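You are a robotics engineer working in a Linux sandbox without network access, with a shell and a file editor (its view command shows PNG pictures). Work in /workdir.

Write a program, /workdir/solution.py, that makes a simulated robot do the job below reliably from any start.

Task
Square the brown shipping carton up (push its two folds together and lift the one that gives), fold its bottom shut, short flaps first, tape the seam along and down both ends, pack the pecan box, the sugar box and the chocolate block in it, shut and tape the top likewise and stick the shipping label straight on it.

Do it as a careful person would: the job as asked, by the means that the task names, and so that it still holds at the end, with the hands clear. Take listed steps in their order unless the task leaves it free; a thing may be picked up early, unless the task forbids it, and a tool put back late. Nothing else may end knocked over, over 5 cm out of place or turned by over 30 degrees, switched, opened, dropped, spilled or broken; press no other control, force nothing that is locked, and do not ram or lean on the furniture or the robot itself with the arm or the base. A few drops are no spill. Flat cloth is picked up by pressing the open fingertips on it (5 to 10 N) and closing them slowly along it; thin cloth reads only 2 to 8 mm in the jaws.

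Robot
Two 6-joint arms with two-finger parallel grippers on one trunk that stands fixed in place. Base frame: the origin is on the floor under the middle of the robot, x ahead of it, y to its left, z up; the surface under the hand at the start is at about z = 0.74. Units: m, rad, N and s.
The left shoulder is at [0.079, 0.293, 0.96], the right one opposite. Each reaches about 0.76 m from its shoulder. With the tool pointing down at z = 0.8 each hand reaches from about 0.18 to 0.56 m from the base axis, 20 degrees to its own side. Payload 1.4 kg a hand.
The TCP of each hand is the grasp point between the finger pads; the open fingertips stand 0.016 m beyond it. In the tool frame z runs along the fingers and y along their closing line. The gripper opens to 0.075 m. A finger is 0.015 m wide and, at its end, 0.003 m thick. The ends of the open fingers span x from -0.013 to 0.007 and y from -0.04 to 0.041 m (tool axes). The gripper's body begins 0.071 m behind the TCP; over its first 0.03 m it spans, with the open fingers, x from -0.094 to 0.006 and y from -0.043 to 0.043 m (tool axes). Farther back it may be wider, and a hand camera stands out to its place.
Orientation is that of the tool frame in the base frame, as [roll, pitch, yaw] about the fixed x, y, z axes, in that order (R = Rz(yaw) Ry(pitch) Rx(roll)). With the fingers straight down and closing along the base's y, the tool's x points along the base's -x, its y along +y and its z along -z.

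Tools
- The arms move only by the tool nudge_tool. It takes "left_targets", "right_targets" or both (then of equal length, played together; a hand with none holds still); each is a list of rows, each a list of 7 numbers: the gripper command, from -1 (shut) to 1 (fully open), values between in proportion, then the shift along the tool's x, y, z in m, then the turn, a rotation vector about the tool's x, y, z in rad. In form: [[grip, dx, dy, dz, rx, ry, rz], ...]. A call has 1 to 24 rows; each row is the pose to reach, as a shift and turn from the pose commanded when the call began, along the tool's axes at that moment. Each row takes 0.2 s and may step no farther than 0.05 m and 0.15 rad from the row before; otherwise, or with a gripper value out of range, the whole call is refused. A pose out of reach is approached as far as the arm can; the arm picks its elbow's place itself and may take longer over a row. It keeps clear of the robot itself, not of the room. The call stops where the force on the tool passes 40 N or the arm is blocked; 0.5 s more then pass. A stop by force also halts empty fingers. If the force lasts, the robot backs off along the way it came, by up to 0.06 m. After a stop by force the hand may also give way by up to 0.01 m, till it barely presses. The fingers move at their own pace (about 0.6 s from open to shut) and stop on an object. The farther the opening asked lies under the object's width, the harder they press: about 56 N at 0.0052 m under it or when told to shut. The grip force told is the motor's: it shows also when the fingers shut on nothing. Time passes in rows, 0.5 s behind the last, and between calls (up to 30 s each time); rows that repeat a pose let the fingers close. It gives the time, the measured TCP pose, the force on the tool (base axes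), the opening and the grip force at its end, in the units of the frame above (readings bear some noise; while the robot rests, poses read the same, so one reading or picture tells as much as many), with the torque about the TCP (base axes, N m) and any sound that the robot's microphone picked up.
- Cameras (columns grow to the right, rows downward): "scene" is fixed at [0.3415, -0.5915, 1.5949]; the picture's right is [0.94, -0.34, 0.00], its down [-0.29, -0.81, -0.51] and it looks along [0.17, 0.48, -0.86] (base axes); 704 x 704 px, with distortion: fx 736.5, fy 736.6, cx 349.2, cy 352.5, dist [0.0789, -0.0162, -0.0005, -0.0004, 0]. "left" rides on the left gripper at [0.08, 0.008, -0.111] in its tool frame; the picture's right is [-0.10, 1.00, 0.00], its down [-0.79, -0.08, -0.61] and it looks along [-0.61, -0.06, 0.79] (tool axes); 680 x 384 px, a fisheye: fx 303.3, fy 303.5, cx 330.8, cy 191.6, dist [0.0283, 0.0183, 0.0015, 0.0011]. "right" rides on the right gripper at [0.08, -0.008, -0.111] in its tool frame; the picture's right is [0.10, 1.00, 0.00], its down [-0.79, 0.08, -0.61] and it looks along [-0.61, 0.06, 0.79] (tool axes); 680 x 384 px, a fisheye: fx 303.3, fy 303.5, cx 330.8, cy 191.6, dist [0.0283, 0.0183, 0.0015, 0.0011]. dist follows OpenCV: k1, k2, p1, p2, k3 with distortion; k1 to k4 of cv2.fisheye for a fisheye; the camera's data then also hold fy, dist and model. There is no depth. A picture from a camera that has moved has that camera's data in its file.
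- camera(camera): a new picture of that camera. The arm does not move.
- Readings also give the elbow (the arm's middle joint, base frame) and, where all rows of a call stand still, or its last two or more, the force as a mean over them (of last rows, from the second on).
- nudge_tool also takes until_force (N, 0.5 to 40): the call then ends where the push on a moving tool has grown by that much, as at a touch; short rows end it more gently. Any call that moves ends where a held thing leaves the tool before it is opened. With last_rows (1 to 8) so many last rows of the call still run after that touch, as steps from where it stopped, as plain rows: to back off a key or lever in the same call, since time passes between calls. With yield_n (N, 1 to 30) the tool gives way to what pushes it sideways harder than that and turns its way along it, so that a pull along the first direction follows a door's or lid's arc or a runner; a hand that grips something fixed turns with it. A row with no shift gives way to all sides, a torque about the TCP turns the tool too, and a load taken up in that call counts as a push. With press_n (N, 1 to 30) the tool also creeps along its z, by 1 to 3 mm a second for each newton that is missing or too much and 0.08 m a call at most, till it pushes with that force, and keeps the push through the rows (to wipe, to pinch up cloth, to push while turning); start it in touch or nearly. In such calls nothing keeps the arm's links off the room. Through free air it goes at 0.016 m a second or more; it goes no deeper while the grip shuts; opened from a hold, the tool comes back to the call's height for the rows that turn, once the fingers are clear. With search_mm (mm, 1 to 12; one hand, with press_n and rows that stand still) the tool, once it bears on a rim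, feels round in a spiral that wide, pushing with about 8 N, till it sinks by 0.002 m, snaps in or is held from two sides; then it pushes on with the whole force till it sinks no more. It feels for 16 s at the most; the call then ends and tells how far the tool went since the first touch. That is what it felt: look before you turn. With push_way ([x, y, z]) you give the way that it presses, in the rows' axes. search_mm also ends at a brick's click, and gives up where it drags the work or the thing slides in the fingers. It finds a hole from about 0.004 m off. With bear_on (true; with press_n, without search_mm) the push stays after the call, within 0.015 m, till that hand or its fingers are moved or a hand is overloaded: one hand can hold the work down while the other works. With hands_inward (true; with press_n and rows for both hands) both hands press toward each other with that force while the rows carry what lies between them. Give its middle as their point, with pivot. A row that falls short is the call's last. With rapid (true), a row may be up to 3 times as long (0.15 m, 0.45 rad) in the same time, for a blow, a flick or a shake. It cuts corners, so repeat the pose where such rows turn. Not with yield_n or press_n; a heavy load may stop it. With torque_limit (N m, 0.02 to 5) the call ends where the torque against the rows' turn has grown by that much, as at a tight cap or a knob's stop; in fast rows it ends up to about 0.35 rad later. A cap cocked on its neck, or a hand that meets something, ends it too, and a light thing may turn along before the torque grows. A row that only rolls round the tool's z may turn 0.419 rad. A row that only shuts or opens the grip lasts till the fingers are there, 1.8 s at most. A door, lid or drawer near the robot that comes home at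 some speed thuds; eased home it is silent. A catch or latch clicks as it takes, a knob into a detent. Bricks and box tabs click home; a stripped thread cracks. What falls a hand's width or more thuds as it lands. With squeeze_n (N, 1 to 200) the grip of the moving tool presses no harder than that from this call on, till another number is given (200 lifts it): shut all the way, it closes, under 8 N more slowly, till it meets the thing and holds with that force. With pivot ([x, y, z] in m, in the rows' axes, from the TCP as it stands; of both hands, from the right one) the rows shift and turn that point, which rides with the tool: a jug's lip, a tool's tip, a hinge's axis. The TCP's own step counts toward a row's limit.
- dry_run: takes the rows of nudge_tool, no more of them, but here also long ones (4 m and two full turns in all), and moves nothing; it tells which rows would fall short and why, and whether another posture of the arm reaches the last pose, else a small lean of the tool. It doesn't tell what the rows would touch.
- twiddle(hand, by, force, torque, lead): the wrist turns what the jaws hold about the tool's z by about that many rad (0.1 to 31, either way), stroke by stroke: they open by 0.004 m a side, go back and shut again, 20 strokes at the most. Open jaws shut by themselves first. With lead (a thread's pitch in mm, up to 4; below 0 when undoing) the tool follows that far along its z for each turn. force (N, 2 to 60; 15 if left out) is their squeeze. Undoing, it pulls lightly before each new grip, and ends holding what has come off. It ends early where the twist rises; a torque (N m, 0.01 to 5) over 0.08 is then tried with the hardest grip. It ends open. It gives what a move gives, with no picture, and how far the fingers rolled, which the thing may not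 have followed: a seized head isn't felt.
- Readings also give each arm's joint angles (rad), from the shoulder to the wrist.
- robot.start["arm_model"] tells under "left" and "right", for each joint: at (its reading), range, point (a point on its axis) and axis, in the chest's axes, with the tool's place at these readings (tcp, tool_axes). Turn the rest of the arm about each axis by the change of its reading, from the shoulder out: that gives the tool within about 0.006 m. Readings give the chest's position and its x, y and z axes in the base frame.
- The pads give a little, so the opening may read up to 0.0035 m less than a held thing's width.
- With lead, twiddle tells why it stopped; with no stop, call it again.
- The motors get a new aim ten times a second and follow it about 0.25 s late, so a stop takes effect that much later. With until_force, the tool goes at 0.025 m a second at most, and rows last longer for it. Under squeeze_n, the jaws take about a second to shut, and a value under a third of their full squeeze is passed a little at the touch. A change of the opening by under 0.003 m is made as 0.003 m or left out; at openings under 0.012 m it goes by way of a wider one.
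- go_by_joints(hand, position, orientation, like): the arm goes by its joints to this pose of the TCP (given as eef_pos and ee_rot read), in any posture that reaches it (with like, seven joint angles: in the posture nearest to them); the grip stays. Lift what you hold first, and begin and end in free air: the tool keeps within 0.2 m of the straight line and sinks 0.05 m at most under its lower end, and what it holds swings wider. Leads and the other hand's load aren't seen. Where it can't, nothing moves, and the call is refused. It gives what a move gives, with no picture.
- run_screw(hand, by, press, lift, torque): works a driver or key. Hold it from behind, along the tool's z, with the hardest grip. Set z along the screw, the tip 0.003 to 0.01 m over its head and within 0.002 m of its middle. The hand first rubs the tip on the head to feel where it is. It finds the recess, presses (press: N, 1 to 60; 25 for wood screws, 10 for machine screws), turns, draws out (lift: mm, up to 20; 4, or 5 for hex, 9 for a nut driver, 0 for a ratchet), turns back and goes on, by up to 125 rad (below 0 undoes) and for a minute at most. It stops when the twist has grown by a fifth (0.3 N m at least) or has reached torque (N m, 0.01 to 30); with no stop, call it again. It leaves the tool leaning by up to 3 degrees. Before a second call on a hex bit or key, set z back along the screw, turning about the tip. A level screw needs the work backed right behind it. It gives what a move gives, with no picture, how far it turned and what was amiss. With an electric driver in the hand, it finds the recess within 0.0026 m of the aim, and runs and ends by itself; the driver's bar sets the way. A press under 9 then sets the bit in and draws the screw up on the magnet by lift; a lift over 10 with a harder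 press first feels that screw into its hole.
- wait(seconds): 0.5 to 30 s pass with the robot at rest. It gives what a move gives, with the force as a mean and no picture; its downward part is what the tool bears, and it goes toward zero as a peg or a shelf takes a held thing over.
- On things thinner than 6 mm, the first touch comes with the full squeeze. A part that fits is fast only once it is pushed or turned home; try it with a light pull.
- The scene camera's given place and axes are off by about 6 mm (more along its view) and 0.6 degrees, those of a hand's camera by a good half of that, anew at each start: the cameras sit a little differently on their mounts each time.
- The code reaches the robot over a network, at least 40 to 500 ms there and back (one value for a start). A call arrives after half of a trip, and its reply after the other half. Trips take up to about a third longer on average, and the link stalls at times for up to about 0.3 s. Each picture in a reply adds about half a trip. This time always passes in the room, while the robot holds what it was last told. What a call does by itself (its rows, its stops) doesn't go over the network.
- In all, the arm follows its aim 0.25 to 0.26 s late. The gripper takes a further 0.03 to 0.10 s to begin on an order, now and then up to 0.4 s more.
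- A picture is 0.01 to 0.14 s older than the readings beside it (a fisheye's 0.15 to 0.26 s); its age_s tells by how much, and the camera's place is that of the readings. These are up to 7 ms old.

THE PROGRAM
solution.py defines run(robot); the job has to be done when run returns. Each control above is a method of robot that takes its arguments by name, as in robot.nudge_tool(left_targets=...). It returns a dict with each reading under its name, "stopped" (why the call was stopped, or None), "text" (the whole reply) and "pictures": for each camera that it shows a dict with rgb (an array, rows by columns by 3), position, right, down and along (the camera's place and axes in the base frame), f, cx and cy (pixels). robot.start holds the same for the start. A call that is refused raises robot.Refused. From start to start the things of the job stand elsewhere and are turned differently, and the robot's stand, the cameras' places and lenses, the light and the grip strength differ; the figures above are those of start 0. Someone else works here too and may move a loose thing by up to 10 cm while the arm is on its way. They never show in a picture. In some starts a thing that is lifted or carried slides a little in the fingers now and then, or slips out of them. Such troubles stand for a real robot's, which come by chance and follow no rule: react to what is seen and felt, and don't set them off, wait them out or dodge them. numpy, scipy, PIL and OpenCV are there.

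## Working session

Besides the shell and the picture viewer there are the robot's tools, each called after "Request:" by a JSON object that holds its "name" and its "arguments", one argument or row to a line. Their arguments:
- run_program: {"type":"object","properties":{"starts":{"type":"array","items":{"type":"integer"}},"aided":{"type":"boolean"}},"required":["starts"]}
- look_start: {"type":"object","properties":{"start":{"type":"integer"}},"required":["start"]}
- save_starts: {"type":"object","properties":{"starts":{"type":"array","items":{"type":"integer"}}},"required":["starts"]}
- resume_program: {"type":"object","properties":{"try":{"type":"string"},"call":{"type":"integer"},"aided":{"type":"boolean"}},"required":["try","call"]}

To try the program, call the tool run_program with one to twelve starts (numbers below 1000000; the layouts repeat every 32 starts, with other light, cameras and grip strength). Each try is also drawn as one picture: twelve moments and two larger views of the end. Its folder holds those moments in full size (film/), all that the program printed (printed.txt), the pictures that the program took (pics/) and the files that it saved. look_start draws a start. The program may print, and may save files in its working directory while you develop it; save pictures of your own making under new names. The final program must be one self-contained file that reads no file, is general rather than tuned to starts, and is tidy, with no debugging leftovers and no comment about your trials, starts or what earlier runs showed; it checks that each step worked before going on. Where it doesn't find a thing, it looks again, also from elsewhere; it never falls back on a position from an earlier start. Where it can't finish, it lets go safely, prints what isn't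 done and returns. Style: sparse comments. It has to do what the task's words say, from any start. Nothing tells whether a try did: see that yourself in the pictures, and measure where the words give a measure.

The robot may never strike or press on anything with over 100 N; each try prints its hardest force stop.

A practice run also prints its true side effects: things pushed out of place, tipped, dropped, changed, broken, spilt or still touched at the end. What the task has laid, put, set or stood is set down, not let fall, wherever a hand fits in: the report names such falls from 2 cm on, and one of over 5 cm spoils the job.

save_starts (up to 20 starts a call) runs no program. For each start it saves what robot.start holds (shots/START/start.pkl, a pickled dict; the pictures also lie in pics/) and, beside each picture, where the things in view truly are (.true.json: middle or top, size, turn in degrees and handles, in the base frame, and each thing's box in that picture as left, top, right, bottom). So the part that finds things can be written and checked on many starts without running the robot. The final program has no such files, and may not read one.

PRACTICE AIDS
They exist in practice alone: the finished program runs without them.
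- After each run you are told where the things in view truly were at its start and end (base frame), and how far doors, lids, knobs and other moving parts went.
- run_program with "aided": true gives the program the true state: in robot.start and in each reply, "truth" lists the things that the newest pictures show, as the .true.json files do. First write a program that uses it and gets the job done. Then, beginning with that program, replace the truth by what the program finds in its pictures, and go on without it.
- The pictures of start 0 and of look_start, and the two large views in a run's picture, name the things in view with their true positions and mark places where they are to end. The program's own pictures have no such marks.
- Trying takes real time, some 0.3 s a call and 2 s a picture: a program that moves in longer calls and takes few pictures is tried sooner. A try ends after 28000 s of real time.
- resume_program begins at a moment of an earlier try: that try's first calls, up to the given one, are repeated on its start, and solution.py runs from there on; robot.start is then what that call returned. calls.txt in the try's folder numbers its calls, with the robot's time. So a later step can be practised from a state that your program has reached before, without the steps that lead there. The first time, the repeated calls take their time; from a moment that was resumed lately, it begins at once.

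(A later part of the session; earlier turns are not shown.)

```bash
cd /workdir; cat src/b_see.py src/c_things.py dev/lib.py /tmp/t.py
```

```text
# ---------------------------------------------------------------- cameras

JOINT_DOUBT = rad(vec(1, 1, 1, 2.5, 2.5, 2.5))
MOUNT_DOUBT = vec(0.003, 0.003, 0.003, 0.007, 0.007, 0.007)
SCENE_DOUBT = vec(0.008, 0.008, 0.01, 0.012, 0.012, 0.012)
SHOT_DOUBT = vec(0.001, 0.001, 0.001, 0.004, 0.004, 0.004)


class Rig:
    """What the readings are off by: each arm's joints and camera mount, and the scene camera's place."""
    PART = {'left': slice(0, 12), 'right': slice(12, 24), 'scene': slice(24, 30)}
    DOUBT = np.r_[JOINT_DOUBT, MOUNT_DOUBT, JOINT_DOUBT, MOUNT_DOUBT, SCENE_DOUBT]

    def __init__(self):
        self.error = np.zeros(30)
        self.grey = {}

    def joints(self, h):
        return self.error[self.PART[h]][:6]


class View:
    """One picture, with the robot's posture when it was taken."""

    def __init__(self, name, picture, read, hands, rig):
        self.name, self.read, self.hands, self.rig = name, read, hands, rig
        u, _, v = np.linalg.svd(np.column_stack([picture['right'], picture['down'], picture['along']]))
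        self.told = vec(*picture['position']), u @ v
        self.f, self.c = vec(picture['f'], picture.get('fy', picture['f'])), vec(picture['cx'], picture['cy'])
        self.k, self.fisheye = vec(*picture.get('dist', [0] * 5)), picture.get('model') == 'fisheye'
        self.rgb = cv2.GaussianBlur(np.asarray(picture['rgb'])[..., :3].astype(np.float32), (0, 0), 0.8)
        self.size = vec(self.rgb.shape[1], self.rgb.shape[0])
        self.maps = {}
        self.place()

    def place(self, slip=np.zeros(6)):
        """Sets the camera's pose, and how it shifts and turns with each of the rig's errors."""
        error, (p, R), self.chain = self.rig.error[Rig.PART[self.name]], self.told, np.eye(6)
        self.q = {h: ik(h, *self.read[h])[0] + self.rig.joints(h) for h in SIDE}
        if self.name in SIDE:
            (p0, R0), (p1, R1) = self.read[self.name], fk(self.name, self.q[self.name])
            p, R = p1 + R1 @ R0.T @ (p - p0), R1 @ R0.T @ R
            P, A = axes(self.name, self.q[self.name])
            self.chain = np.hstack([np.vstack([np.cross(A, p - P).T, A.T]), np.kron(np.eye(2), R1)])
        twist = self.chain[:, -6:] @ error[-6:] + slip
        self.p, self.R = p + twist[:3], rotv(twist[3:]) @ R

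    def project(self, P):
        q, k = (P - self.p) @ self.R, self.k
        if self.fisheye:
            r = np.maximum(np.hypot(q[..., 0], q[..., 1]), 1e-9)
            t = np.minimum(np.arctan2(r, q[..., 2]), 1.5)
            return q[..., :2] * (t * np.polyval([*k[3::-1], 1], t * t) / r)[..., None] * self.f + self.c
        x, y = np.moveaxis(np.clip(q[..., :2] / np.maximum(q[..., 2:], 1e-3), -1.2, 1.2), -1, 0)
        r2 = x * x + y * y
        g = 1 + r2 * (k[0] + r2 * (k[1] + r2 * k[4]))
        return np.stack([x * g + 2 * k[2] * x * y + k[3] * (r2 + 2 * x * x),
                         y * g + k[2] * (r2 + 2 * y * y) + 2 * k[3] * x * y], -1) * self.f + self.c

    def inside(self, uv, rim=3):
        within = ((uv > rim) & (uv < self.size - 1 - rim)).all(-1)
        return within & (norm(uv - self.c, axis=-1) < 1.1 * self.f[0] - rim)

    def robot(self):
        B = np.vstack([arm_balls(h, self.q[h], self.hands[h]) for h in SIDE])
        return B[norm(B[:, :3] - self.p, axis=1) > B[:, 3] + 0.04]

    def hidden(self, P, boxes=(), margin=0.006):
        """Which points the robot or one of the boxes hides."""
        B = self.robot()
        to, far = B[:, :3] - self.p, norm(P - self.p, axis=-1)
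        along = np.clip((P - self.p) / far[:, None] @ to.T, 0, far[:, None])
        miss = (to * to).sum(1) - 2 * along * ((P - self.p) / far[:, None] @ to.T) + along * along
        grown = [(c, R, half + margin) for c, R, half in [*boxes, *TRUNK]]
        return (miss < (B[:, 3] + margin) ** 2).any(1) | (struck(self.p, P, grown) < 1)

    def map(self, colour):
        """How much each pixel is of this colour, from 0 to 1."""
        if colour not in self.maps:
            rgb = self.rgb / self.rig.grey.get(self.name, np.ones(3, np.float32)) + 3
            total = rgb.sum(-1)
            r, g, b = np.moveaxis(rgb / total[..., None], -1, 0)
            self.maps[colour] = COLOURS[colour](r - b, r - g, total / 3).astype(np.float32)
        return self.maps[colour]

    def sample(self, colour, uv):
        flat = uv.reshape(-1, 2).astype(np.float32)
        pad = np.vstack([flat, np.zeros((-len(flat) % 1024, 2), np.float32)]).reshape(-1, 1024, 2)
        return cv2.remap(self.map(colour), pad, None, cv2.INTER_LINEAR).ravel()[:len(flat)].reshape(uv.shape[:-1])


def ramp(x, low, high):
    return np.clip((x - low) / (high - low), 0, 1)


COLOURS = {
    'card': lambda warm, red, light: ramp(warm, 0.01, 0.15),
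}


def struck(eye, P, boxes):
    """Where the rays from the eye through the points first meet a box, as a share of the way to the point."""
    first = np.full(len(P), np.inf)
    for c, R, half in boxes:
        o, d = (eye - c) @ R, (P - eye) @ R + 1e-12
        a, b = (-half - o) / d, (half - o) / d
        enter, leave = np.minimum(a, b).max(1), np.maximum(a, b).min(1)
        first = np.where((enter < leave) & (enter > 0), np.minimum(first, enter), first)
    return first


# ---------------------------------------------------------------- fitting shapes to pictures

def edge_marks(boxes, step):
    """Places along the boxes' edges: (box, point in its half sizes, axis of the edge)."""
    marks = []
    for i, (_, _, half) in enumerate(boxes):
        for axis, signs in itertools.product(range(3), itertools.product((-1, 1), repeat=2)):
            n = int(round(2 * half[axis] / step))
            marks += [(i, np.insert(vec(*signs), axis, (2 * j + 1) / n - 1), axis) for j in range(n)]
    return [np.array(column) for column in zip(*marks)]


def marked(boxes, marks):
    c, R, half = (np.array(column)[marks[0]] for column in zip(*boxes))
    return c + np.einsum('nij,nj->ni', R, half * marks[1]), R[np.arange(len(R)), :, marks[2]]


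def outline(view, boxes, marks, cover):
    """The marks that lie on the visible outline, with their pixels and outward normals."""
    P, along = marked(boxes, marks)
    keep = np.flatnonzero(view.inside(view.project(P), 6))
    P, side = P[keep], np.cross(along[keep], P[keep] - view.p) / view.f[0]
    hit = np.array([np.isfinite(struck(view.p, P + t * side, boxes)) for t in (-4, -1.5, -0.3, 0.3, 1.5, 4)])
    sign = (hit[1] & ~hit[3:].any(0)) * 1 - (hit[4] & ~hit[:3].any(0))
    good = (sign != 0) & (norm(side, axis=1) * view.f[0] > 0.2 * norm(P - view.p, axis=1))
    good[good] = ~view.hidden(P[good], cover)
    keep, P, side = keep[good], P[good], side[good] * sign[good, None]
    uv = view.project(P)
    normal = (view.project(P + 1e-4 * along[keep]) - uv) @ [[0, 1], [-1, 0]]
    normal *= np.sign((normal * (view.project(P + side) - uv)).sum(1, keepdims=True)) / norm(normal, axis=1, keepdims=True)
    return keep, uv, normal


def find_edges(view, colour, uv, normal, reach):
    """How far out along each normal the colour ends; NaN where it doesn't."""
    t = np.arange(-reach - 4, reach + 5)
    line = uv[:, None] + t[:, None] * normal[:, None]
    profile = np.where(view.inside(line, 1), view.sample(colour, line), np.nan)
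    drop = np.lib.stride_tricks.sliding_window_view(profile, 7, axis=1) @ vec(0.2, 0.4, 0.4, 0, -0.4, -0.4, -0.2)
    drop, t, rows = np.nan_to_num(drop), t[3:-3], np.arange(len(uv))
    i = 1 + np.argmax((drop * (1 - 0.5 * (t / (reach + 1)) ** 2))[:, 1:-1], axis=1)
    a, b, c = drop[rows, i - 1], drop[rows, i], drop[rows, i + 1]
    return np.where(b > 0.25, t[i] + np.clip((a - c) / (2 * np.minimum(a - 2 * b + c, -1e-6)), -1, 1), np.nan)


def fit(views, shape, guess, doubt, cover=(), reach=(14, 8, 4, 3), step=0.012, rig=None):
    """Moves shape(values), a dict of boxes by colour, onto its outline in the views; with rig, corrects that too.

    Returns the values, the share of the outline that was found where it should be, and the length looked at.
    """
    n, values, slips = len(guess), np.array(guess, float), np.zeros((len(views), 6))
    marks = {colour: edge_marks(boxes, step) for colour, boxes in shape(values).items()}
    prior = 1 / np.r_[doubt, Rig.DOUBT if rig else [], np.tile(SHOT_DOUBT, len(views))] ** 2
    for far in reach:
        parts, rows, misses = shape(values), [], []
        tried = [shape(values + 1e-3 * d) for d in np.diag(doubt)]
        for colour, boxes in parts.items():
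            P = marked(boxes, marks[colour])[0]
            dP = np.stack([(marked(t[colour], marks[colour])[0] - P) / (1e-3 * d) for t, d in zip(tried, doubt)], -1)
            for i, view in enumerate(views):
                keep, uv, normal = outline(view, boxes, marks[colour], cover)
                if not len(keep):
                    continue
                G = np.column_stack([((view.project(P[keep] + 1e-5 * e) - uv) * normal).sum(1) / 1e-5 for e in np.eye(3)])
                twist = -np.hstack([G, np.cross(P[keep] - view.p, G)])
                J = np.zeros((len(keep), len(prior)))
                J[:, :n] = np.einsum('ni,nij->nj', G, dP[keep])
                J[:, len(prior) - 6 * (len(views) - i):][:, :6] = twist
                if rig:
                    J[:, n:][:, Rig.PART[view.name]] = twist @ view.chain
                rows.append(J)
                misses.append(find_edges(view, colour, uv, normal, far))
        if not rows:
            return values, 0.0, 0.0
        J, miss = np.vstack(rows), np.concatenate(misses)
        found = np.isfinite(miss)
        J, miss, move = J[found], miss[found], np.zeros(len(prior))
        now = np.r_[values - guess, rig.error if rig else [], slips.ravel()]
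        for scale in np.geomspace(far, max(1, far / 5), 4):
            w = 1 / (4 + far) / (1 + ((miss - J @ move) / scale) ** 2) ** 2
            move = np.linalg.solve(J.T * w @ J + np.diag(prior), J.T * w @ miss - prior * now)
        values = values + move[:n]
        slips += move[-slips.size:].reshape(slips.shape)
        if rig:
            rig.error += move[n:n + 30]
        for view, slip in zip(views, slips):
            view.place(slip)
    fit.slips = slips  # DEV
    for view in views:
        view.place()
    return values, (np.abs(miss - J @ move) < 2).sum() / len(found), step * len(found)


def search(views, parts, centre, spread, cover=(), tries=1500):
    """The (x, y, yaw) about centre at which the parts, a dict of boxes by colour, best lie on their colours."""
    rng = np.random.default_rng(0)
    clouds = {}
    for colour, boxes in parts.items():
        P = lattice([(c, R, half * 0.92) for c, R, half in boxes], max(half.max() for _, _, half in boxes) / 5)
        clouds[colour] = P[rng.permutation(len(P))[:160]]
    clear = []
    for view in views:
        mask = np.ones(view.rgb.shape[:2], np.uint8)
        B = view.robot()
        B = B[(B[:, :3] - view.p) @ view.R[:, 2] > 0.02]
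        for (u, v), r in zip(view.project(B[:, :3]), view.f[0] * (B[:, 3] + 0.004) / norm(B[:, :3] - view.p, axis=1)):
            cv2.circle(mask, (int(u), int(v)), int(r), 0, -1)
        clear.append(mask)

    def score(poses):
        c, s, total = cos(poses[:, 2:]), sin(poses[:, 2:]), 0
        for colour, P in clouds.items():
            W = np.stack([poses[:, :1] + c * P[:, 0] - s * P[:, 1], poses[:, 1:2] + s * P[:, 0] + c * P[:, 1], 0 * c + P[:, 2]], -1)
            for view, mask in zip(views, clear):
                uv = view.project(W)
                u, v = np.moveaxis(np.clip(uv, 0, view.size - 1).astype(int), -1, 0)
                total = total + (view.inside(uv) * mask[v, u] * (view.map(colour)[v, u] - 0.35)).mean(1)
        return total / len(clouds)

    poses = vec(*centre) + rng.uniform(-1, 1, (tries, 3)) * spread
    shake = np.minimum(spread, vec(0.02, 0.02, 25))
    for _ in range(7):
        scores = score(poses)
        best = poses[np.argsort(-scores)[:20]]
        poses = np.vstack([best, np.repeat(best, 12, 0) + rng.normal(size=(240, 3)) * shake])
        poses, shake = np.clip(poses, centre - vec(*spread), centre + vec(*spread)), shake * 0.65
    return best[0], scores.max()


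# ---------------------------------------------------------------- the things

LENGTH, WIDTH, HEIGHT, FLAP, CARD = 0.22, 0.16, 0.111, 0.08, 0.0035


def flat_carton():
    """The flat carton about its middle: y runs from the right fold to the left one."""
    plates = []
    for y, z, wide, rise in ((0.08, 0.002, LENGTH, 0), (0.11, 0.008, WIDTH, -2), (-0.11, 0.005, WIDTH, -2), (-0.08, 0.011, LENGTH, 0)):
        plates.append(box([0, y, TABLE + z], [HEIGHT + 2 * FLAP - 2 * CARD * (wide == WIDTH), wide, CARD], Rx(rise)))
    return plates


def on_table(parts):
    """The shape of rigid parts that stand at (x, y, yaw)."""
    return lambda v: {colour: placed(boxes, vec(v[0], v[1], 0), Rz(v[2])) for colour, boxes in parts.items()}


import glob,pickle,json,time,sys
from PIL import Image
for f in sorted(glob.glob('/workdir/src/[a-x]_*.py')): exec(compile(open(f).read(),f,'exec'))
np.set_printoptions(precision=4, suppress=True, linewidth=200)
def rpy(r): return Rotation.from_euler('xyz', r).as_matrix()
def dataset(start,run='064'):
    data,st,T=pickle.load(open(f'/workdir/runs/{run}_start{start}/data.pkl','rb')); rig=Rig()
    return [View(c,p,{h:(vec(*r[h+'_eef_pos']),rpy(r[h+'_ee_rot'])) for h in SIDE},{h:hand_balls(r[h+'_width']) for h in SIDE},rig) for c,p,r in data],rig,T
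def flat_true(T):
    w=T['c back wall']; yaw=heading(-vec(*w['axis'])); return vec(*(vec(*w['centre'])+Rz(yaw)@vec(0,0.08,0))[:2],yaw)
def draw(view,parts,cover=(),reach=6,gamma=0.8,im=None):
    im=np.clip(255*(view.rgb/255)**gamma,0,255).astype(np.uint8).copy() if im is None else im
    for colour,boxes in parts.items():
        keep,uv,n=outline(view,boxes,edge_marks(boxes,0.008),cover)
        if not len(keep): continue
        m=find_edges(view,colour,uv,n,reach)
        for p,x in zip(uv,m): cv2.circle(im,tuple((p*4).round().astype(int).tolist()),5,(0,255,0) if abs(x)<2 else (255,0,255),-1,shift=2)
    return im
def save(ims,cols=1,w=None,path='/tmp/a.png'):
    if w: ims=[cv2.resize(i,(w,int(w*i.shape[0]/i.shape[1])),interpolation=cv2.INTER_AREA) for i in ims]
    rows=[ims[i:i+cols] for i in range(0,len(ims),cols)]; w=max(i.shape[1] for i in ims)
    W=np.zeros((sum(max(i.shape[0] for i in r) for r in rows),w*cols,3),np.uint8); y=0
    for r in rows:
        for k,i in enumerate(r): W[y:y+i.shape[0],k*w:k*w+i.shape[1]]=i if i.ndim==3 else i[...,None]
        y+=max(i.shape[0] for i in r)
    Image.fromarray(W).save(path)
exec(open('/workdir/dev/lib.py').read())
parts={'card':flat_carton()}
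for s in (4,6,13,19,21,30):
    V,rig,T=dataset(s); t0=time.time()
    for name in Rig.PART:
        v=[v for v in V if v.name==name][0]; px=v.rgb[::4,::4].reshape(-1,3); px=px[(px.sum(1)>120)&(px.max(1)<240)]; ch=px/px.mean(1,keepdims=True)
        g=np.median(ch,0)
        for _ in range(3): g=np.median(ch[norm(ch-g,axis=1)<0.1],0)
        rig.grey[name]=g.astype(np.float32)
    use=[V[0]]+V[1:7]+V[10:16]
    g,sc=search([V[0],V[1],V[10]],parts,vec(0.45,0,0),vec(0.2,0.2,60))
    val,q,L=fit(use,on_table(parts),g,vec(0.05,0.05,10),reach=(40,30,20,12,6,4,3),rig=rig)
    tr=flat_true(T)
    print(s,'coarse',(g-tr).round(3),'fit',(val-tr).round(4),'q %.2f %.1fs'%(q,time.time()-t0),'dq',deg(rig.joints('left')).round(1),deg(rig.joints('right')).round(1))
    print('    slips mm',(np.abs(fit.slips[:,:3]).max(0)*1e3).round(1),'deg',deg(np.abs(fit.slips[:,3:]).max(0)).round(2), 'grey',[x.round(2) for x in rig.grey.values()])
    for v in V: v.place()
    print('    low',[(fit([v],on_table(parts),tr,vec(0.02,0.02,4))[0]-tr).round(4).tolist() for v in V[7:10]+V[16:19]])
    if s==13: save([draw(v,on_table(parts)(val)) for v in V[1:10]],3,500)
```

```bash
cd /workdir/dev; cat mot.py plan.py aid.py
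```

```text
LOG = []

class Bot:
    def __init__(self, robot):
        self.robot = robot
        self.r = robot.start
        self.cmd = {h: self.pose(h) for h in SIDE}
        self.grip = {h: float(np.clip(self.r[h + '_width'] / 0.0375 - 1, -1, 1)) for h in SIDE}
        for h in SIDE:
            if self.r[h + '_gripper_force'] > 5: self.grip[h] = -1.0
        self.truth = {}
        self.n = 0
        self.note(robot.start)

    def note(self, r):
        for t in r.get('truth') or []:
            self.truth[t['name'].replace('brown shipping carton', 'c')] = t

    def pose(self, h):
        return np.array(self.r[h + '_eef_pos']), rpy(self.r[h + '_ee_rot'])

    def force(self, h):
        return np.array(self.r.get(h + '_mean force', self.r[h + '_contact_force']))

    def show(self, tag, hands=SIDE):
        s = '#%d %s t=%.0f' % (self.n, tag, self.r['time'])
        for h in hands:
            p, R = self.pose(h)
            s += ' | %s p%s e%s a%s F%s w%.4f' % (h[0], np.round(p, 3), np.round((p - self.cmd[h][0]) * 1000).astype(int), np.round(deg(logr(R @ self.cmd[h][1].T)), 1), np.round(self.force(h), 0), self.r[h + '_width'])
        if self.r.get('stopped'): s += ' STOP ' + str(self.r['stopped'])
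        for k in self.r:
            if 'sound' in k or 'hear' in k: s += ' %s:%s' % (k, self.r[k])
        print(s)

    def look(self, cam):
        r = self.robot.camera(camera=cam); self.n += 1
        self.note(r)
        return r['pictures'][cam]

    def wait(self, s):
        self.r = self.robot.wait(seconds=s); self.n += 1

    def jump(self, h, p, R):
        self.r = self.robot.go_by_joints(hand=h, position=[float(v) for v in p], orientation=[float(v) for v in to_rpy(R)])
        self.n += 1
        self.cmd[h] = (np.array(p, float), R)

    def move(self, left=None, right=None, step=0.03, turn=0.12, hold=0, grip=None, **kw):
        """Runs through the poses (place, axes[, grip]) given for each hand; False if the robot stopped on the way."""
        ways = {h: (w if isinstance(w, list) else [w]) for h, w in (('left', left), ('right', right)) if w is not None}
        self.grip.update(grip or {})
        rows = {h: [] for h in ways}
        at = {h: (*self.cmd[h], self.grip[h]) for h in ways}
        for i in range(max(map(len, ways.values()))):
            to = {h: (*w[min(i, len(w) - 1)], at[h][2])[:3] for h, w in ways.items()}
            spin = {h: logr(to[h][1] @ at[h][1].T) for h in ways}
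            n = max(1, *(int(np.ceil(max(np.linalg.norm(to[h][0] - at[h][0]) / step, np.linalg.norm(spin[h]) / turn) - 1e-6)) for h in ways))
            for h in ways:
                (p, R, g), (p1, _, g1) = at[h], to[h]
                rows[h] += [(p + (p1 - p) * t, rotv(spin[h] * t) @ R, g + (g1 - g) * t) for t in np.arange(1, n + 1) / n]
            at = to
        for h in ways:
            rows[h] += [rows[h][-1]] * hold
            worst = min((ik(h, *r[:2]) for r in rows[h]), key=lambda a: a[1])
            if worst[1] < 0: print('   limit', h, round(worst[1], 3), worst[0])
        total = len(next(iter(rows.values())))
        calls = -(-total // 24)
        for c in range(calls):
            part = {h: rows[h][c * total // calls:(c + 1) * total // calls] for h in ways}
            args = {}
            for h in ways:
                p0, R0 = self.cmd[h]
                args[h + '_targets'] = [[float(np.clip(g, -1, 1)), *map(float, R0.T @ (p - p0)), *map(float, logr(R0.T @ R))] for p, R, g in part[h]]
            self.r = self.robot.nudge_tool(**args, **kw); self.n += 1
            LOG.append(({h: part[h][-1] if h in part else self.cmd[h] for h in SIDE}, {k: v for k, v in self.r.items() if k not in ('pictures', 'truth', 'text')}))
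            for h in ways:
                self.cmd[h] = part[h][-1][:2]
                self.grip[h] = part[h][-1][2]
            short = [v for k, v in self.r.items() if 'out of reach' in k]
            if short: raise RuntimeError(short[0])
            if self.r['stopped']:
                self.cmd = {h: self.pose(h) for h in SIDE}
                return False
        return True

    def go(self, h, *poses, grip=None, **kw):
        return self.move(**{h: list(poses)}, grip=None if grip is None else {h: grip}, **kw)

    def by(self, h, d, **kw):
        return self.go(h, (self.cmd[h][0] + np.asarray(d, float), self.cmd[h][1]), **kw)

    def jaws(self, h, g, **kw):
        return self.go(h, self.cmd[h], grip=g, **kw)

def opening(w): return w / 0.0375 - 1

def tell(b, *cams):
    b.truth = {}
    for c in cams: b.look(c)
    T = b.truth
    s = ' '.join('%s=%.1f' % (''.join(w[0] for w in n.split()[1:]), t['now']) for n, t in T.items() if 'now' in t)
    for n in ('c', 'c inside'):
        if n in T: s += ' %s %s y%s t%s' % (n, T[n].get('centre', T[n].get('top')), T[n]['yaw'], T[n].get('tilt'))
    print('   T:', s)

TABLE = 0.74

def box(centre, size, R=np.eye(3)):
    return np.asarray(centre, float), np.asarray(R, float), np.asarray(size, float) / 2

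def distance(b, P):
    d = np.abs((P - b[0]) @ b[1]) - b[2]
    return np.linalg.norm(np.maximum(d, 0), axis=-1) + np.minimum(d.max(-1), 0)

def balls(a, b, n, r, r2=None):
    return np.column_stack([np.linspace(a, b, n), np.linspace(r, r if r2 is None else r2, n)])

def hand_balls(width):
    """The gripper as balls (x, y, z, radius) in the tool frame."""
    parts = [balls([-0.044, 0, -0.11], [-0.044, 0, -0.15], 3, 0.03), balls([0, 0, -0.118], [0.08, 0, -0.115], 6, 0.01, 0.019)]
    for s in (-1, 1):
        y = s * width / 2
        parts += [balls([x0, y + s * 0.002, 0.012], [x1, y + s * 0.012, -0.052], 7, 0.005, 0.013)
                  for x0, x1 in ((0.002, -0.005), (-0.004, -0.044), (-0.008, -0.083))]
    parts += [balls([-0.081, y, -0.086], [-0.007, y, -0.086], 5, 0.017) for y in (-0.029, 0, 0.029)]
    return np.vstack(parts)

def arm_balls(h, q, hand):
    p, R = fk(h, q)
    sh, el, j4, w = links(h, q)
    top = unit(np.cross(axes(h, q)[1][1], w - j4))
    rest = [balls(sh, el, 5, 0.05), balls(el, j4, 8, 0.05, 0.04), balls(j4, w, 2, 0.04), balls(w - 0.03 * top, w - 0.065 * top, 2, 0.037)]
    return np.vstack([np.column_stack([p + hand[:, :3] @ R.T, hand[:, 3]]), *rest])

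TRUNK = [box([0, 0, 0.8], [0.1, 0.1, 1.6]), box([0.055, 0, 0.872], [0.21, 0.9, 0.044]), *(box([0.06, y, 0.95], [0.11, 0.11, 0.12]) for y in (-0.3, 0.3))]

def clearance(B, boxes, other=None):
    gap = min((distance(b, B[:, :3]) - B[:, 3]).min() for b in boxes)
    if other is not None:
        gap = min(gap, (np.linalg.norm(B[:, None, :3] - other[None, :, :3], axis=-1) - B[:, None, 3] - other[None, :, 3]).min())
    return gap

def find_way(q0, q1, room, want=0.03):
    """Joint angles to pass from q0 to q1 so that room(q) stays over want, or over what the ends have."""
    weight = vec(0.45, 0.45, 0.35, 0.25, 0.2, 0.1)
    span = lambda a, b: np.linalg.norm((a - b) * weight)
    ends = [(q, room(q) - 0.003) for q in (q0, q1)]
    def ok(q):
        return room(q) > min(want, *(r + 0.15 * span(q, e) for e, r in ends))
    def free(a, b):
        n = int(span(a, b) / 0.015) + 1
        return all(ok(a + (b - a) * k / n) for k in sorted(range(1, n + 1), key=lambda k: -(k & -k)))
    if free(q0, q1): return [q1]
    rng = np.random.default_rng(0)
    trees = [[(q0, None)], [(q1, None)]]
    def trace(t, i): return [] if i is None else trace(t, t[i][1]) + [t[i][0]]
    for k in range(1500):
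        a, b = trees[k % 2], trees[1 - k % 2]
        aim = np.clip(q0 + (q1 - q0) * rng.random() + rng.normal(size=6) * 0.45, LO + 0.15, HI - 0.15)
        i = min(range(len(a)), key=lambda i: span(a[i][0], aim))
        q = a[i][0] + (aim - a[i][0]) * min(1, rng.choice([0.04, 0.15]) / span(a[i][0], aim))
        if q[2] < 0.45 or not free(a[i][0], q): continue
        a.append((q, i))
        j = min(range(len(b)), key=lambda j: span(b[j][0], q))
        if free(q, b[j][0]):
            way = trace(a, len(a) - 1) + trace(b, j)[::-1]
            way = way[::-1] if k % 2 else way
            short, i = [], 0
            while i < len(way) - 1:
                i = next(j for j in range(len(way) - 1, i, -1) if j == i + 1 or free(way[i], way[j]))
                short.append(way[i])
            return short

class Mover(Bot):
    def __init__(self, robot):
        super().__init__(robot)
        self.world = {'table': box([0.75, 0, TABLE - 0.05], [1.2, 2.0, 0.1])}
        self.held = {h: np.zeros((0, 4)) for h in SIDE}

    def shape(self, h, width=None):
        return np.vstack([hand_balls(self.r[h + '_width'] if width is None else width), self.held[h]])

    def room(self, h, skip=(), width=None, alone=False):
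        """A function of the joint angles: how far this arm stays from everything else."""
        o = 'left' if h == 'right' else 'right'
        other = None if alone else arm_balls(o, ik(o, *self.pose(o))[0], self.shape(o))
        hand = self.shape(h, width)
        boxes = [b for n, b in self.world.items() if not n.startswith(skip)]
        def gap(q):
            B = arm_balls(h, q, hand)
            return min(clearance(B, boxes, other), clearance(B[:len(hand)], TRUNK))
        return gap

    def travel(self, h, p, R, want=0.03, step=0.04, turn=0.14):
        q0, (q1, margin) = ik(h, *self.cmd[h])[0], ik(h, p, R)
        if margin < 0: raise RuntimeError('the %s hand cannot reach %s' % (h, p.round(2)))
        room = self.room(h)
        way = find_way(q0, q1, room, want) or find_way(q0, q1, room, want / 3)
        if way is None: raise RuntimeError('no free way for the %s hand' % h)
        poses, last = [], self.cmd[h]
        for a, b in zip([q0] + way, way):
            fine = [fk(h, q) for q in np.linspace(a, b, int(np.abs(b - a).max() / 0.01) + 2)]
            for pose, ahead in zip(fine, fine[1:] + [None]):
                if ahead is None or np.linalg.norm(ahead[0] - last[0]) > step or np.linalg.norm(logr(ahead[1] @ last[1].T)) > turn:
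                    poses.append(pose); last = pose
        return self.go(h, *poses, step=0.049, turn=0.149)

import base64, sys
OUT = []
def say(*a):
    s = ' '.join(str(np.round(x, 3)) if isinstance(x, (np.ndarray, float)) else str(x) for x in a)
    OUT.append(s); print(s)

def true_carton(b, *cams):
    """(centre, axes a w h, wall angle, flap angles) from the aids."""
    b.truth = {}
    for c in cams or ('scene', 'left', 'right'):
        b.look(c)
        T = b.truth
        walls = [n for n in T if n.endswith('wall')]
        if walls and any('flap' in n for n in T) and not cams: break
    if not walls: return None
    h = -unit(T[walls[0]]['axis'])
    a = None
    for n, t in T.items():
        if 'flap' not in n: continue
        s = n.split(); ax = np.array(t['axis']) * (1 if s[2] == 'top' else -1)
        if s[1] in ('front', 'back'): a = ax * (1 if s[1] == 'back' else -1); break
        a = np.cross(ax * (1 if s[1] == 'left' else -1), h) * -1
    a = unit(a - h * (a @ h)); w = np.cross(h, a)
    th = T[walls[0]]['now'] if 'back' not in walls[0] else 180 - T[walls[0]]['now']
    s = -np.cos(rad(th)) * a + np.sin(rad(th)) * w
    off = {'left': 0.11175 * a, 'right': -0.11175 * a, 'back': 0.08175 * s}
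    c = np.mean([np.array(T[n]['centre']) - off[n.split()[1]] for n in walls], 0)
    flaps = {''.join(x[0] for x in n.split()[1:3]): round(t['now']) for n, t in sorted(T.items()) if 'flap' in n}
    return c, np.column_stack([a, w, h]), th, flaps

def report(b, tag, *cams):
    k = true_carton(b, *cams)
    if k is None: say(tag, 'not seen'); return
    c, K, th, fl = b.last_k = k
    say(tag, 'c', c, 'a', K[:, 0].round(2), 'h', K[:, 2].round(2), 'th', round(th), ' '.join('%s%d' % x for x in fl.items() if abs(x[1]) > 1))
    return k

def state(b, tag):
    s = '#%d %s' % (b.n, tag)
    for h in SIDE:
        p, R = b.pose(h)
        s += ' %s%s F%s w%.3f' % (h[0], (p + 0.016 * R[:, 2]).round(3), b.force(h).round(), b.r[h + '_width'])
    say(s + (' STOP ' + b.r['stopped'][:90] if b.r.get('stopped') else ''))

def checkpoint(job, name):
    d = {k: v for k, v in job.__dict__.items() if k not in ('robot', 'r')}
    pickle.dump(d, open('ck_%s.pkl' % name, 'wb'))
    say('CK', name, 'call', job.n)

def harness(job, body):
    if STATE: job.__dict__.update(pickle.loads(base64.b64decode(STATE)))
    try: body(job)
    except Exception:
        import traceback; say(traceback.format_exc()[-700:])
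    pickle.dump(LOG, open('log.pkl', 'wb'))
    print(' ' * 3000 + '\n' + '\n'.join(OUT[-40:]))

def true_world(b, start):
    for n, t in start.items():
        if n in ('pecan box', 'sugar box', 'chocolate block', 'label feeder', 'red tape gun'):
            b.world[n] = box(t['centre'], t['size'], Rz(t['yaw']))

def carton_boxes(b, c, K, lo=0.1355, hi=0.1355):
    b.world['carton'] = box(c + K[:, 2] * (hi - lo) / 2, [0.227, 0.167, lo + hi], K)

def check(b, h, poses, tag='', skip=('carton',), width=None):
    room = b.room(h, skip, width)
    r = [(room(ik(h, *p)[0]), ik(h, *p)[1]) for p in poses]
    say('  chk', tag, h, 'room %.3f margin %.2f' % (min(x[0] for x in r), min(x[1] for x in r)))
```

```bash
cd /workdir/dev; cat box.py tp.py pk.py gz.py mk.py
```

```text
import itertools
LENGTH, WIDTH, HEIGHT, FLAP, CARD = 0.22, 0.16, 0.111, 0.08, 0.0035
TIP = vec(0, 0, 0.016)
HEEL = vec(-0.013, 0, 0.016)

def touch(h, point, R, force=(0, 0, 0), at=TIP):
    """The command that brings the tool's point `at` to `point`, pushing with `force`."""
    return loaded(h, point - R @ at, R, (point, np.asarray(force, float)))

class Carton:
    """A squared carton. u runs along the seam to the left, v across it away from the robot."""
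    def __init__(self, centre, yaw):
        self.c, self.yaw = np.array(centre, float), yaw
        self.R = Rz(yaw)
        self.v, self.u = self.R[:, 0], self.R[:, 1]
        self.top = self.c[2] + HEIGHT / 2
        self.angles = {'left': 0, 'right': 0, 'near': 0, 'far': 0}

    def at(self, v, u, z):
        return vec(self.c[0], self.c[1], self.top + z) + v * self.v + u * self.u

    def flap(self, name, angle):
        """Hinge middle, direction from the hinge to the free edge, and outward normal."""
        out, reach, z = {'left': (self.u, LENGTH / 2, -CARD), 'right': (-self.u, LENGTH / 2, -CARD),
                         'far': (self.v, WIDTH / 2, 0), 'near': (-self.v, WIDTH / 2, 0)}[name]
        c, s = np.cos(rad(angle)), np.sin(rad(angle))
        return self.at(0, 0, z) + reach * out, c * Z - s * out, c * out + s * Z

    def plates(self):
        boxes = {}
        for name, angle in self.angles.items():
            hinge, d, n = self.flap(name, angle)
            wide = WIDTH if name in SIDE else LENGTH
            boxes['carton flap ' + name] = box(hinge + d * FLAP / 2, [FLAP, wide, CARD], frame(n, d))
            n = self.flap(name, 0)[2]
            boxes['carton wall ' + name] = box(vec(hinge[0], hinge[1], (hinge[2] + TABLE) / 2), [hinge[2] - TABLE, wide, CARD], frame(n, Z))
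        return boxes

def seen(b, tag):
    c, K, th, fl = report(b, tag)
    a = K[:, 0] * np.sign(K[1, 0])
    return Carton(c, deg(np.arctan2(a[1], a[0])) - 90)

def model(b, k):
    b.world = {n: x for n, x in b.world.items() if not n.startswith('carton')}
    b.world.update(k.plates())

def gaps(b, h, poses, skip=(), width=0.0, tag=''):
    """Least clearance by obstacle, for checking a plan."""
    hand = b.shape(h, width); out = {}
    for pose in poses:
        q, m = ik(h, *pose[:2]); out['margin'] = min(out.get('margin', 9), m)
        B = arm_balls(h, q, hand)
        for n, x in b.world.items():
            if not n.startswith(skip): out[n] = min(out.get(n, 9), clearance(B, [x]))
    print('  gaps', tag, h, {n.replace('carton ', ''): round(float(g), 3) for n, g in out.items() if g < 0.02 or n == 'margin'})

def pinch(k, name, angle, along, lean, roll, depth=0.025, back=0):
    """A pose of the jaws across a flap; lean turns the fingers in the flap's plane."""
    hinge, d, n = k.flap(name, angle)
    side = k.u if name in ('near', 'far') else k.v
    z = -d * np.cos(rad(lean)) + side * np.sin(rad(lean))
    return hinge + (FLAP - depth) * d + along * side - back * z, np.column_stack([np.cross(roll * n, z), roll * n, z])

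def margin(h, poses):
    return min(ik(h, *pose[:2])[1] for pose in poses)

def swivel(b, k, centre, yaw):
    steps = [Carton([*(k.c[:2] + (vec(*centre) - k.c[:2]) * t), k.c[2]], k.yaw + (yaw - k.yaw) * t) for t in np.linspace(0, 1, 5)]
    def plan(h, name, along, lean, flex, roll):
        way = [pinch(s, name, flex, along, lean, roll) for s in steps]
        way = [pinch(k, name, flex, along, lean, roll, back=0.06), *way, pinch(steps[-1], name, flex, along, lean, roll, back=0.06)]
        return min(0.4, margin(h, way)) - abs(flex) * 0.005 - abs(along) - abs(lean) * 0.001, h, way, (name, along, lean, flex, roll)
    m, h, way, o = max((plan(*o) for o in itertools.product(SIDE, ('near', 'far'), (-0.05, 0, 0.05), (-40, -20, 0, 20, 40), (0, -12), (1, -1))), key=lambda r: r[0])
    b.jaws(h, 0.5); b.travel(h, *way[0]); b.go(h, way[1], step=0.015); b.jaws(h, -1)
    say(m, h, o); b.go(h, *way[2:-1], step=0.015, turn=0.1); state(b, 'swung'); report(b, 'swung'); b.jaws(h, 0.5); report(b, 'opened'); b.go(h, way[-1])

def leaning(k, h, pitch, lean):
    """Tool axes with the jaws closing across the seam and the hand leaning out over its own end."""
    s, Q = SIDE[h], k.R @ Ry(-pitch)
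    z, y = Q @ vec(0, -s * np.sin(rad(lean)), -np.cos(rad(lean))), s * Q @ X
    return np.column_stack([np.cross(y, z), y, z])

def fork(k, h, angle, force=0, off=0, pitch=15, gap=0.075, pull=0, out=0):
    hinge, d, n = k.flap(h, angle)
    s = SIDE[h]
    point = hinge + 0.048 * d + (0.002 + off) * n + 0.045 * k.v + s * out * k.u
    finger = vec(np.interp(angle, [45, 70], [-0.005, 0.005]), -s * gap / 2, 0.016)
    R = leaning(k, h, pitch, 36)
    edge = k.flap('far', 0)[0] + 0.07 * Z + s * 0.09 * k.u
    return (*loaded(h, point - R @ finger, R, (point, -force * n), (edge, -pull * s * R[:, 1])), opening(gap))

def two_tips(k, h, angle, force=0, off=0):
    hinge, d, n = k.flap(h, angle)
    R = leaning(k, h, np.interp(angle, [25, 90], [18, 8]), np.interp(angle, [25, 90], [50, 40]))
    return touch(h, hinge + 0.052 * d + (0.002 + off) * n, R, -force * n, vec(np.interp(angle, [10, 50], [-0.013, 0.007]), 0, 0.016))

def poke(k, h, angle, force=0, off=0, v=-0.02):
    s = SIDE[h]; hinge, d, n = k.flap(h, angle)
    R = k.R @ Ry(-15) @ Rx(-s * np.interp(angle, [30, 100], [35, 22])) @ DOWN
    return touch(h, hinge + 0.055 * d + (0.004 + off) * n + v * k.v, R, -force * n)

def tuck(k, h, angle, force=0, off=0):
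    hinge, d, n = k.flap(h, angle)
    return touch(h, hinge + 0.043 * d + (0.002 + off) * n + 0.01 * k.v, leaning(k, h, 8, np.interp(angle, [50, 135], [38, 25])), -force * n, vec(0.007, 0, 0.016))

def shove(k, h, angle, force=0, off=0, u=0, tilt=None, r=0.055, side=0):
    """Shut fingers on this hand's long flap, with the seam running toward the robot."""
    s = SIDE[h]; hinge, d, n = k.flap('far' if h == 'left' else 'near', angle)
    R = k.R @ Rz(-90) @ Rx(-s * (np.interp(angle, [30, 90], [45, 30]) if tilt is None else tilt)) @ Ry(-20) @ DOWN
    return touch(h, hinge + r * d + (0.004 + off) * n + u * k.u, R, -force * n - s * side * k.v)

def span(k, u, force, v=0, z=0.002):
    return touch('left', k.at(v, u, z), k.R @ Rz(-90) @ Ry(-35) @ DOWN, -force * Z, vec(0.007, 0, 0.016))

ROLLER = vec(0.1415, -0.051, 0)
GUN_WEIGHT, GUN_MIDDLE = 4.4, vec(0.029, 0.003, 0)

def gun_grip(flipped, lean, along):
    """The tool's pose in the gun's frame."""
    return vec(along, -0.017, 0.001), frame(vec(np.sin(rad(lean)), 0, -np.cos(rad(lean))), X if flipped else -X)

def gun_tool(g, G, grip, force=(0, 0, 0), weight=GUN_WEIGHT):
    return loaded('right', g + G @ grip[0], G @ grip[1], (g + G @ ROLLER, np.asarray(force, float)), (g + G @ GUN_MIDDLE, weight * Z))

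def gun_at(k, roller, beta):
    x = -k.u * np.cos(rad(beta)) - Z * np.sin(rad(beta))
    G = frame(-k.v, x)
    return roller - G @ ROLLER, G

def gun_balls(grip):
    B = np.vstack([balls([-0.145, -0.017, 0], [-0.03, -0.017, 0], 7, 0.02), balls([0.08, -0.02, 0], ROLLER, 3, 0.028),
                   [[0.037 + 0.03 * np.cos(a), 0.0086 + 0.03 * np.sin(a), 0, 0.029] for a in np.arange(8) * np.pi / 4]])
    return np.column_stack([(B[:, :3] - grip[0]) @ grip[1], B[:, 3]])

def park(b, h):
    p, R = b.cmd[h]; b.go(h, (p - 0.04 * R[:, 2], R)); b.travel(h, vec(0.33, 0.3 * SIDE[h], 1.03), Ry(-25) @ DOWN)

def clasp(h, c, yaw, angle, clear=0.0, force=0, off=0):
    """Level fingers on a long wall: the left tip is a pivot, the open right jaws turn the carton about it."""
    c, Q = rolled(c, yaw, angle, clear)
    slant, lean = {'left': (14, 31), 'right': (angle + 48, np.interp(angle, [0, 30, 90], [11, 7, 4]))}[h]
    n, T = SIDE[h] * Q[:, 1], Rz(yaw - 90) @ Ry(slant)
    z, y = -n * np.cos(rad(lean)) + T[:, 0] * np.sin(rad(lean)), -T[:, 2]
    point = c + (WIDTH / 2 + CARD + 0.002 + off) * n - 0.035 * Q[:, 0] + 0.01 * Q[:, 2]
    return touch(h, point, np.column_stack([np.cross(y, z), y, z]), (0.5 * Z if clear > 0 else 0) - force * n)

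def rolled(c, yaw, angle, clear=0.0):
    """Centre and axes of the carton, rolled forward from bottom up by angle, with its lowest edge clear of the table."""
    s, k = np.sin(rad(angle)), np.cos(rad(angle))
    z = TABLE + clear + (LENGTH / 2 + CARD) * abs(s) + max((HEIGHT / 2 + FLAP) * k, -(HEIGHT / 2 + CARD) * k)
    return vec(c[0], c[1], z), Rz(yaw - 90) @ Ry(angle)

def lug(c, Q, lean, flex, roll, along=0, back=0):
    """The right jaws on the short top flap that lies uppermost after the first quarter turn."""
    d = -np.cos(rad(flex)) * Q[:, 2] + np.sin(rad(flex)) * Q[:, 0]
    hinge = c - (LENGTH + CARD) / 2 * Q[:, 0] - (HEIGHT / 2 - CARD) * Q[:, 2] + along * Q[:, 1]
    z, y = -d * np.cos(rad(lean)) + Q[:, 1] * np.sin(rad(lean)), roll * np.cross(d, Q[:, 1])
    return hinge + 0.055 * d - back * z, np.column_stack([np.cross(y, z), y, z])
END, RIM = LENGTH / 2 + CARD + 0.012, 0.0135
def roller_truth(b,k,tag=''):
    for c in ('scene','left','right'):
        b.truth={}; b.look(c); t=b.truth.get('red tape gun')
        if t: break
    else: return None,None
    g=vec(*t['centre']); d=vec(*t['handles'][0])-g
    beta=deg(np.arctan2(d[2],d@k.u)+np.arctan2(0.017,0.0935)); side=deg(np.arcsin(d@k.v/0.095))
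    G=gun_at(k,g,beta)[1]; r=g+G@ROLLER-k.at(0,0,0)-k.v*np.sin(rad(side))*0.14
    say('    true v%.3f u%.3f z%.3f b%.0f s%.0f'%(r@k.v,r@k.u,r[2],beta,side))
    return vec(r@k.v,r@k.u,r[2]),beta
class Taper:
    def __init__(s,b,k):
        s.b,s.k=b,k; s.f=gun_grip(True,10,-0.05); s.S=b.__dict__.setdefault('taper',dict(bias=np.zeros(3),shift=np.zeros(3),spin=np.zeros(3)))
    def now(s):
        p,R=s.b.pose('right'); G=R@s.f[1].T
        return s.k.R.T@(p+G@(ROLLER-s.f[0])-s.k.at(0,0,0))+s.S['bias'],G
    def pose(s,u,z,beta,fu=0,fz=0):
        k,S=s.k,s.S; r=k.at(*(vec(0,u,z)+S['shift']-S['bias']))
        G=rotv(S['spin'])@gun_at(k,r,beta)[1]
        return gun_tool(r-G@ROLLER,G,s.f,fu*k.u+fz*Z)
    def push(s):
        b=s.b; p,R=b.pose('right'); G=R@s.f[1].T; g=p-G@s.f[0]; q=ik('right',p,R)[0]
        tau=(ik('right',*b.cmd['right'])[0]-q)*STIFF-torques('right',q,g+G@GUN_MIDDLE,GUN_WEIGHT*Z)
        W=1/vec(0.3,0.5,0.5,0.06,0.04,0.04)
        return np.linalg.lstsq(np.column_stack([torques('right',q,g+G@ROLLER,e)*W for e in s.k.R.T]),tau*W,rcond=None)[0]
    def go(s,u,z,beta,fu=0,fz=0,free=(1,1,1),gain=0.5):
        b=s.b; b.go('right',s.pose(u,z,beta,fu,fz),step=0.012,turn=0.06)
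        r,G=s.now(); e=vec(0,u,z)-r; w=logr(gun_at(s.k,r,beta)[1]@G.T)
        s.S['shift']=np.clip(s.S['shift']+gain*e*free,-0.015,0.015); s.S['spin']=np.clip(s.S['spin']+gain*w,-0.05,0.05)
        say('%.3f %.3f %d'%(u,z,beta),(fu,fz),'e',(-e*1000).round().astype(int),'F',s.push().round(1),b.r.get('heard') or '',b.r['stopped'] or '')
        if np.abs(e).max()>0.03: raise RuntimeError('off')
        return r
GOODS = {'pecan box': ('left', (0.115, 0.055, 0.045)), 'sugar box': ('right', (0.10, 0.052, 0.044)), 'chocolate block': ('left', (0.085, 0.05, 0.026))}
STOW = {'pecan box': dict(u=0.012, v=0.046, tilt=12, off=-0.03, lean=14), 'sugar box': dict(u=0.052, v=-0.023, tilt=20, off=0.018, lean=0),
        'chocolate block': dict(u=-0.054, v=-0.023, tilt=20, off=0.02, lean=0)}
FLOOR = TABLE + 2 * CARD

def goods_grip(name):
    """The tool's pose in the frame of the thing, whose x points to the camera's side."""
    s = STOW[name]; t = rad(s['tilt'])
    return vec(s['off'], 0, GOODS[name][1][2] / 2 - 0.003), frame(vec(-np.sin(t), 0, -np.cos(t)), X)

def stow(k, name, up, weight=0):
    h, size = GOODS[name]; s = STOW[name]; p, R = goods_grip(name)
    inside = np.interp(up, [0.02, 0.1], [1, 0])
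    extra = np.interp(up, [0.08, 0.19], [0, 22 - s['tilt']])
    lean = s['lean'] + np.interp(up, [0.12, 0.2], [0, 8 if not s['lean'] else 0])
    G = k.R @ Ry(-lean) @ Rz(90 * SIDE[h]) @ Ry(extra)
    c = k.at(s['v'] * (0.5 + 0.5 * inside), s['u'] - SIDE[h] * 0.001 * extra, 0)
    c[2] = FLOOR + size[2] / 2 + size[1] / 2 * np.sin(rad(lean)) + up
    return loaded(h, c + G @ p, G @ R, (c, weight * Z))
EYE = vec(0.08, 0, -0.111)
def gaze(eye, target, spin=0, over=12):
    """The tool pose that puts the hand's camera at eye, with the target in the free half of its picture."""
    d = unit(target - eye)
    R = frame(d, -Z) @ Rz(spin) @ Ry(37.6 - over)
    return eye - R @ EYE, R
def around(h, target, bearing, rise, far, spin=0):
    s = SIDE[h]
    return gaze(target + Rz(-s * bearing) @ Ry(rise) @ vec(-far, 0, 0), target, s * spin)
import sys,glob,base64,pickle
# usage: mk.py [run:checkpoint] files...
a=sys.argv[1:]; st=''
if ':' in a[0]:
    run,ck=a.pop(0).split(':'); d=glob.glob(f'/workdir/runs/{run}*')[0]
    raw=open(f'{d}/ck_{ck}.pkl','rb').read(); st=base64.b64encode(raw).decode()
s=''.join(open(f'/workdir/dev/{f}.py').read() for f in ['kin','cam','mot','plan','aid']+a)+f'\nSTATE={st!r}\n'
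open('/workdir/solution.py','w').write(s); compile(s,'s','exec')
```

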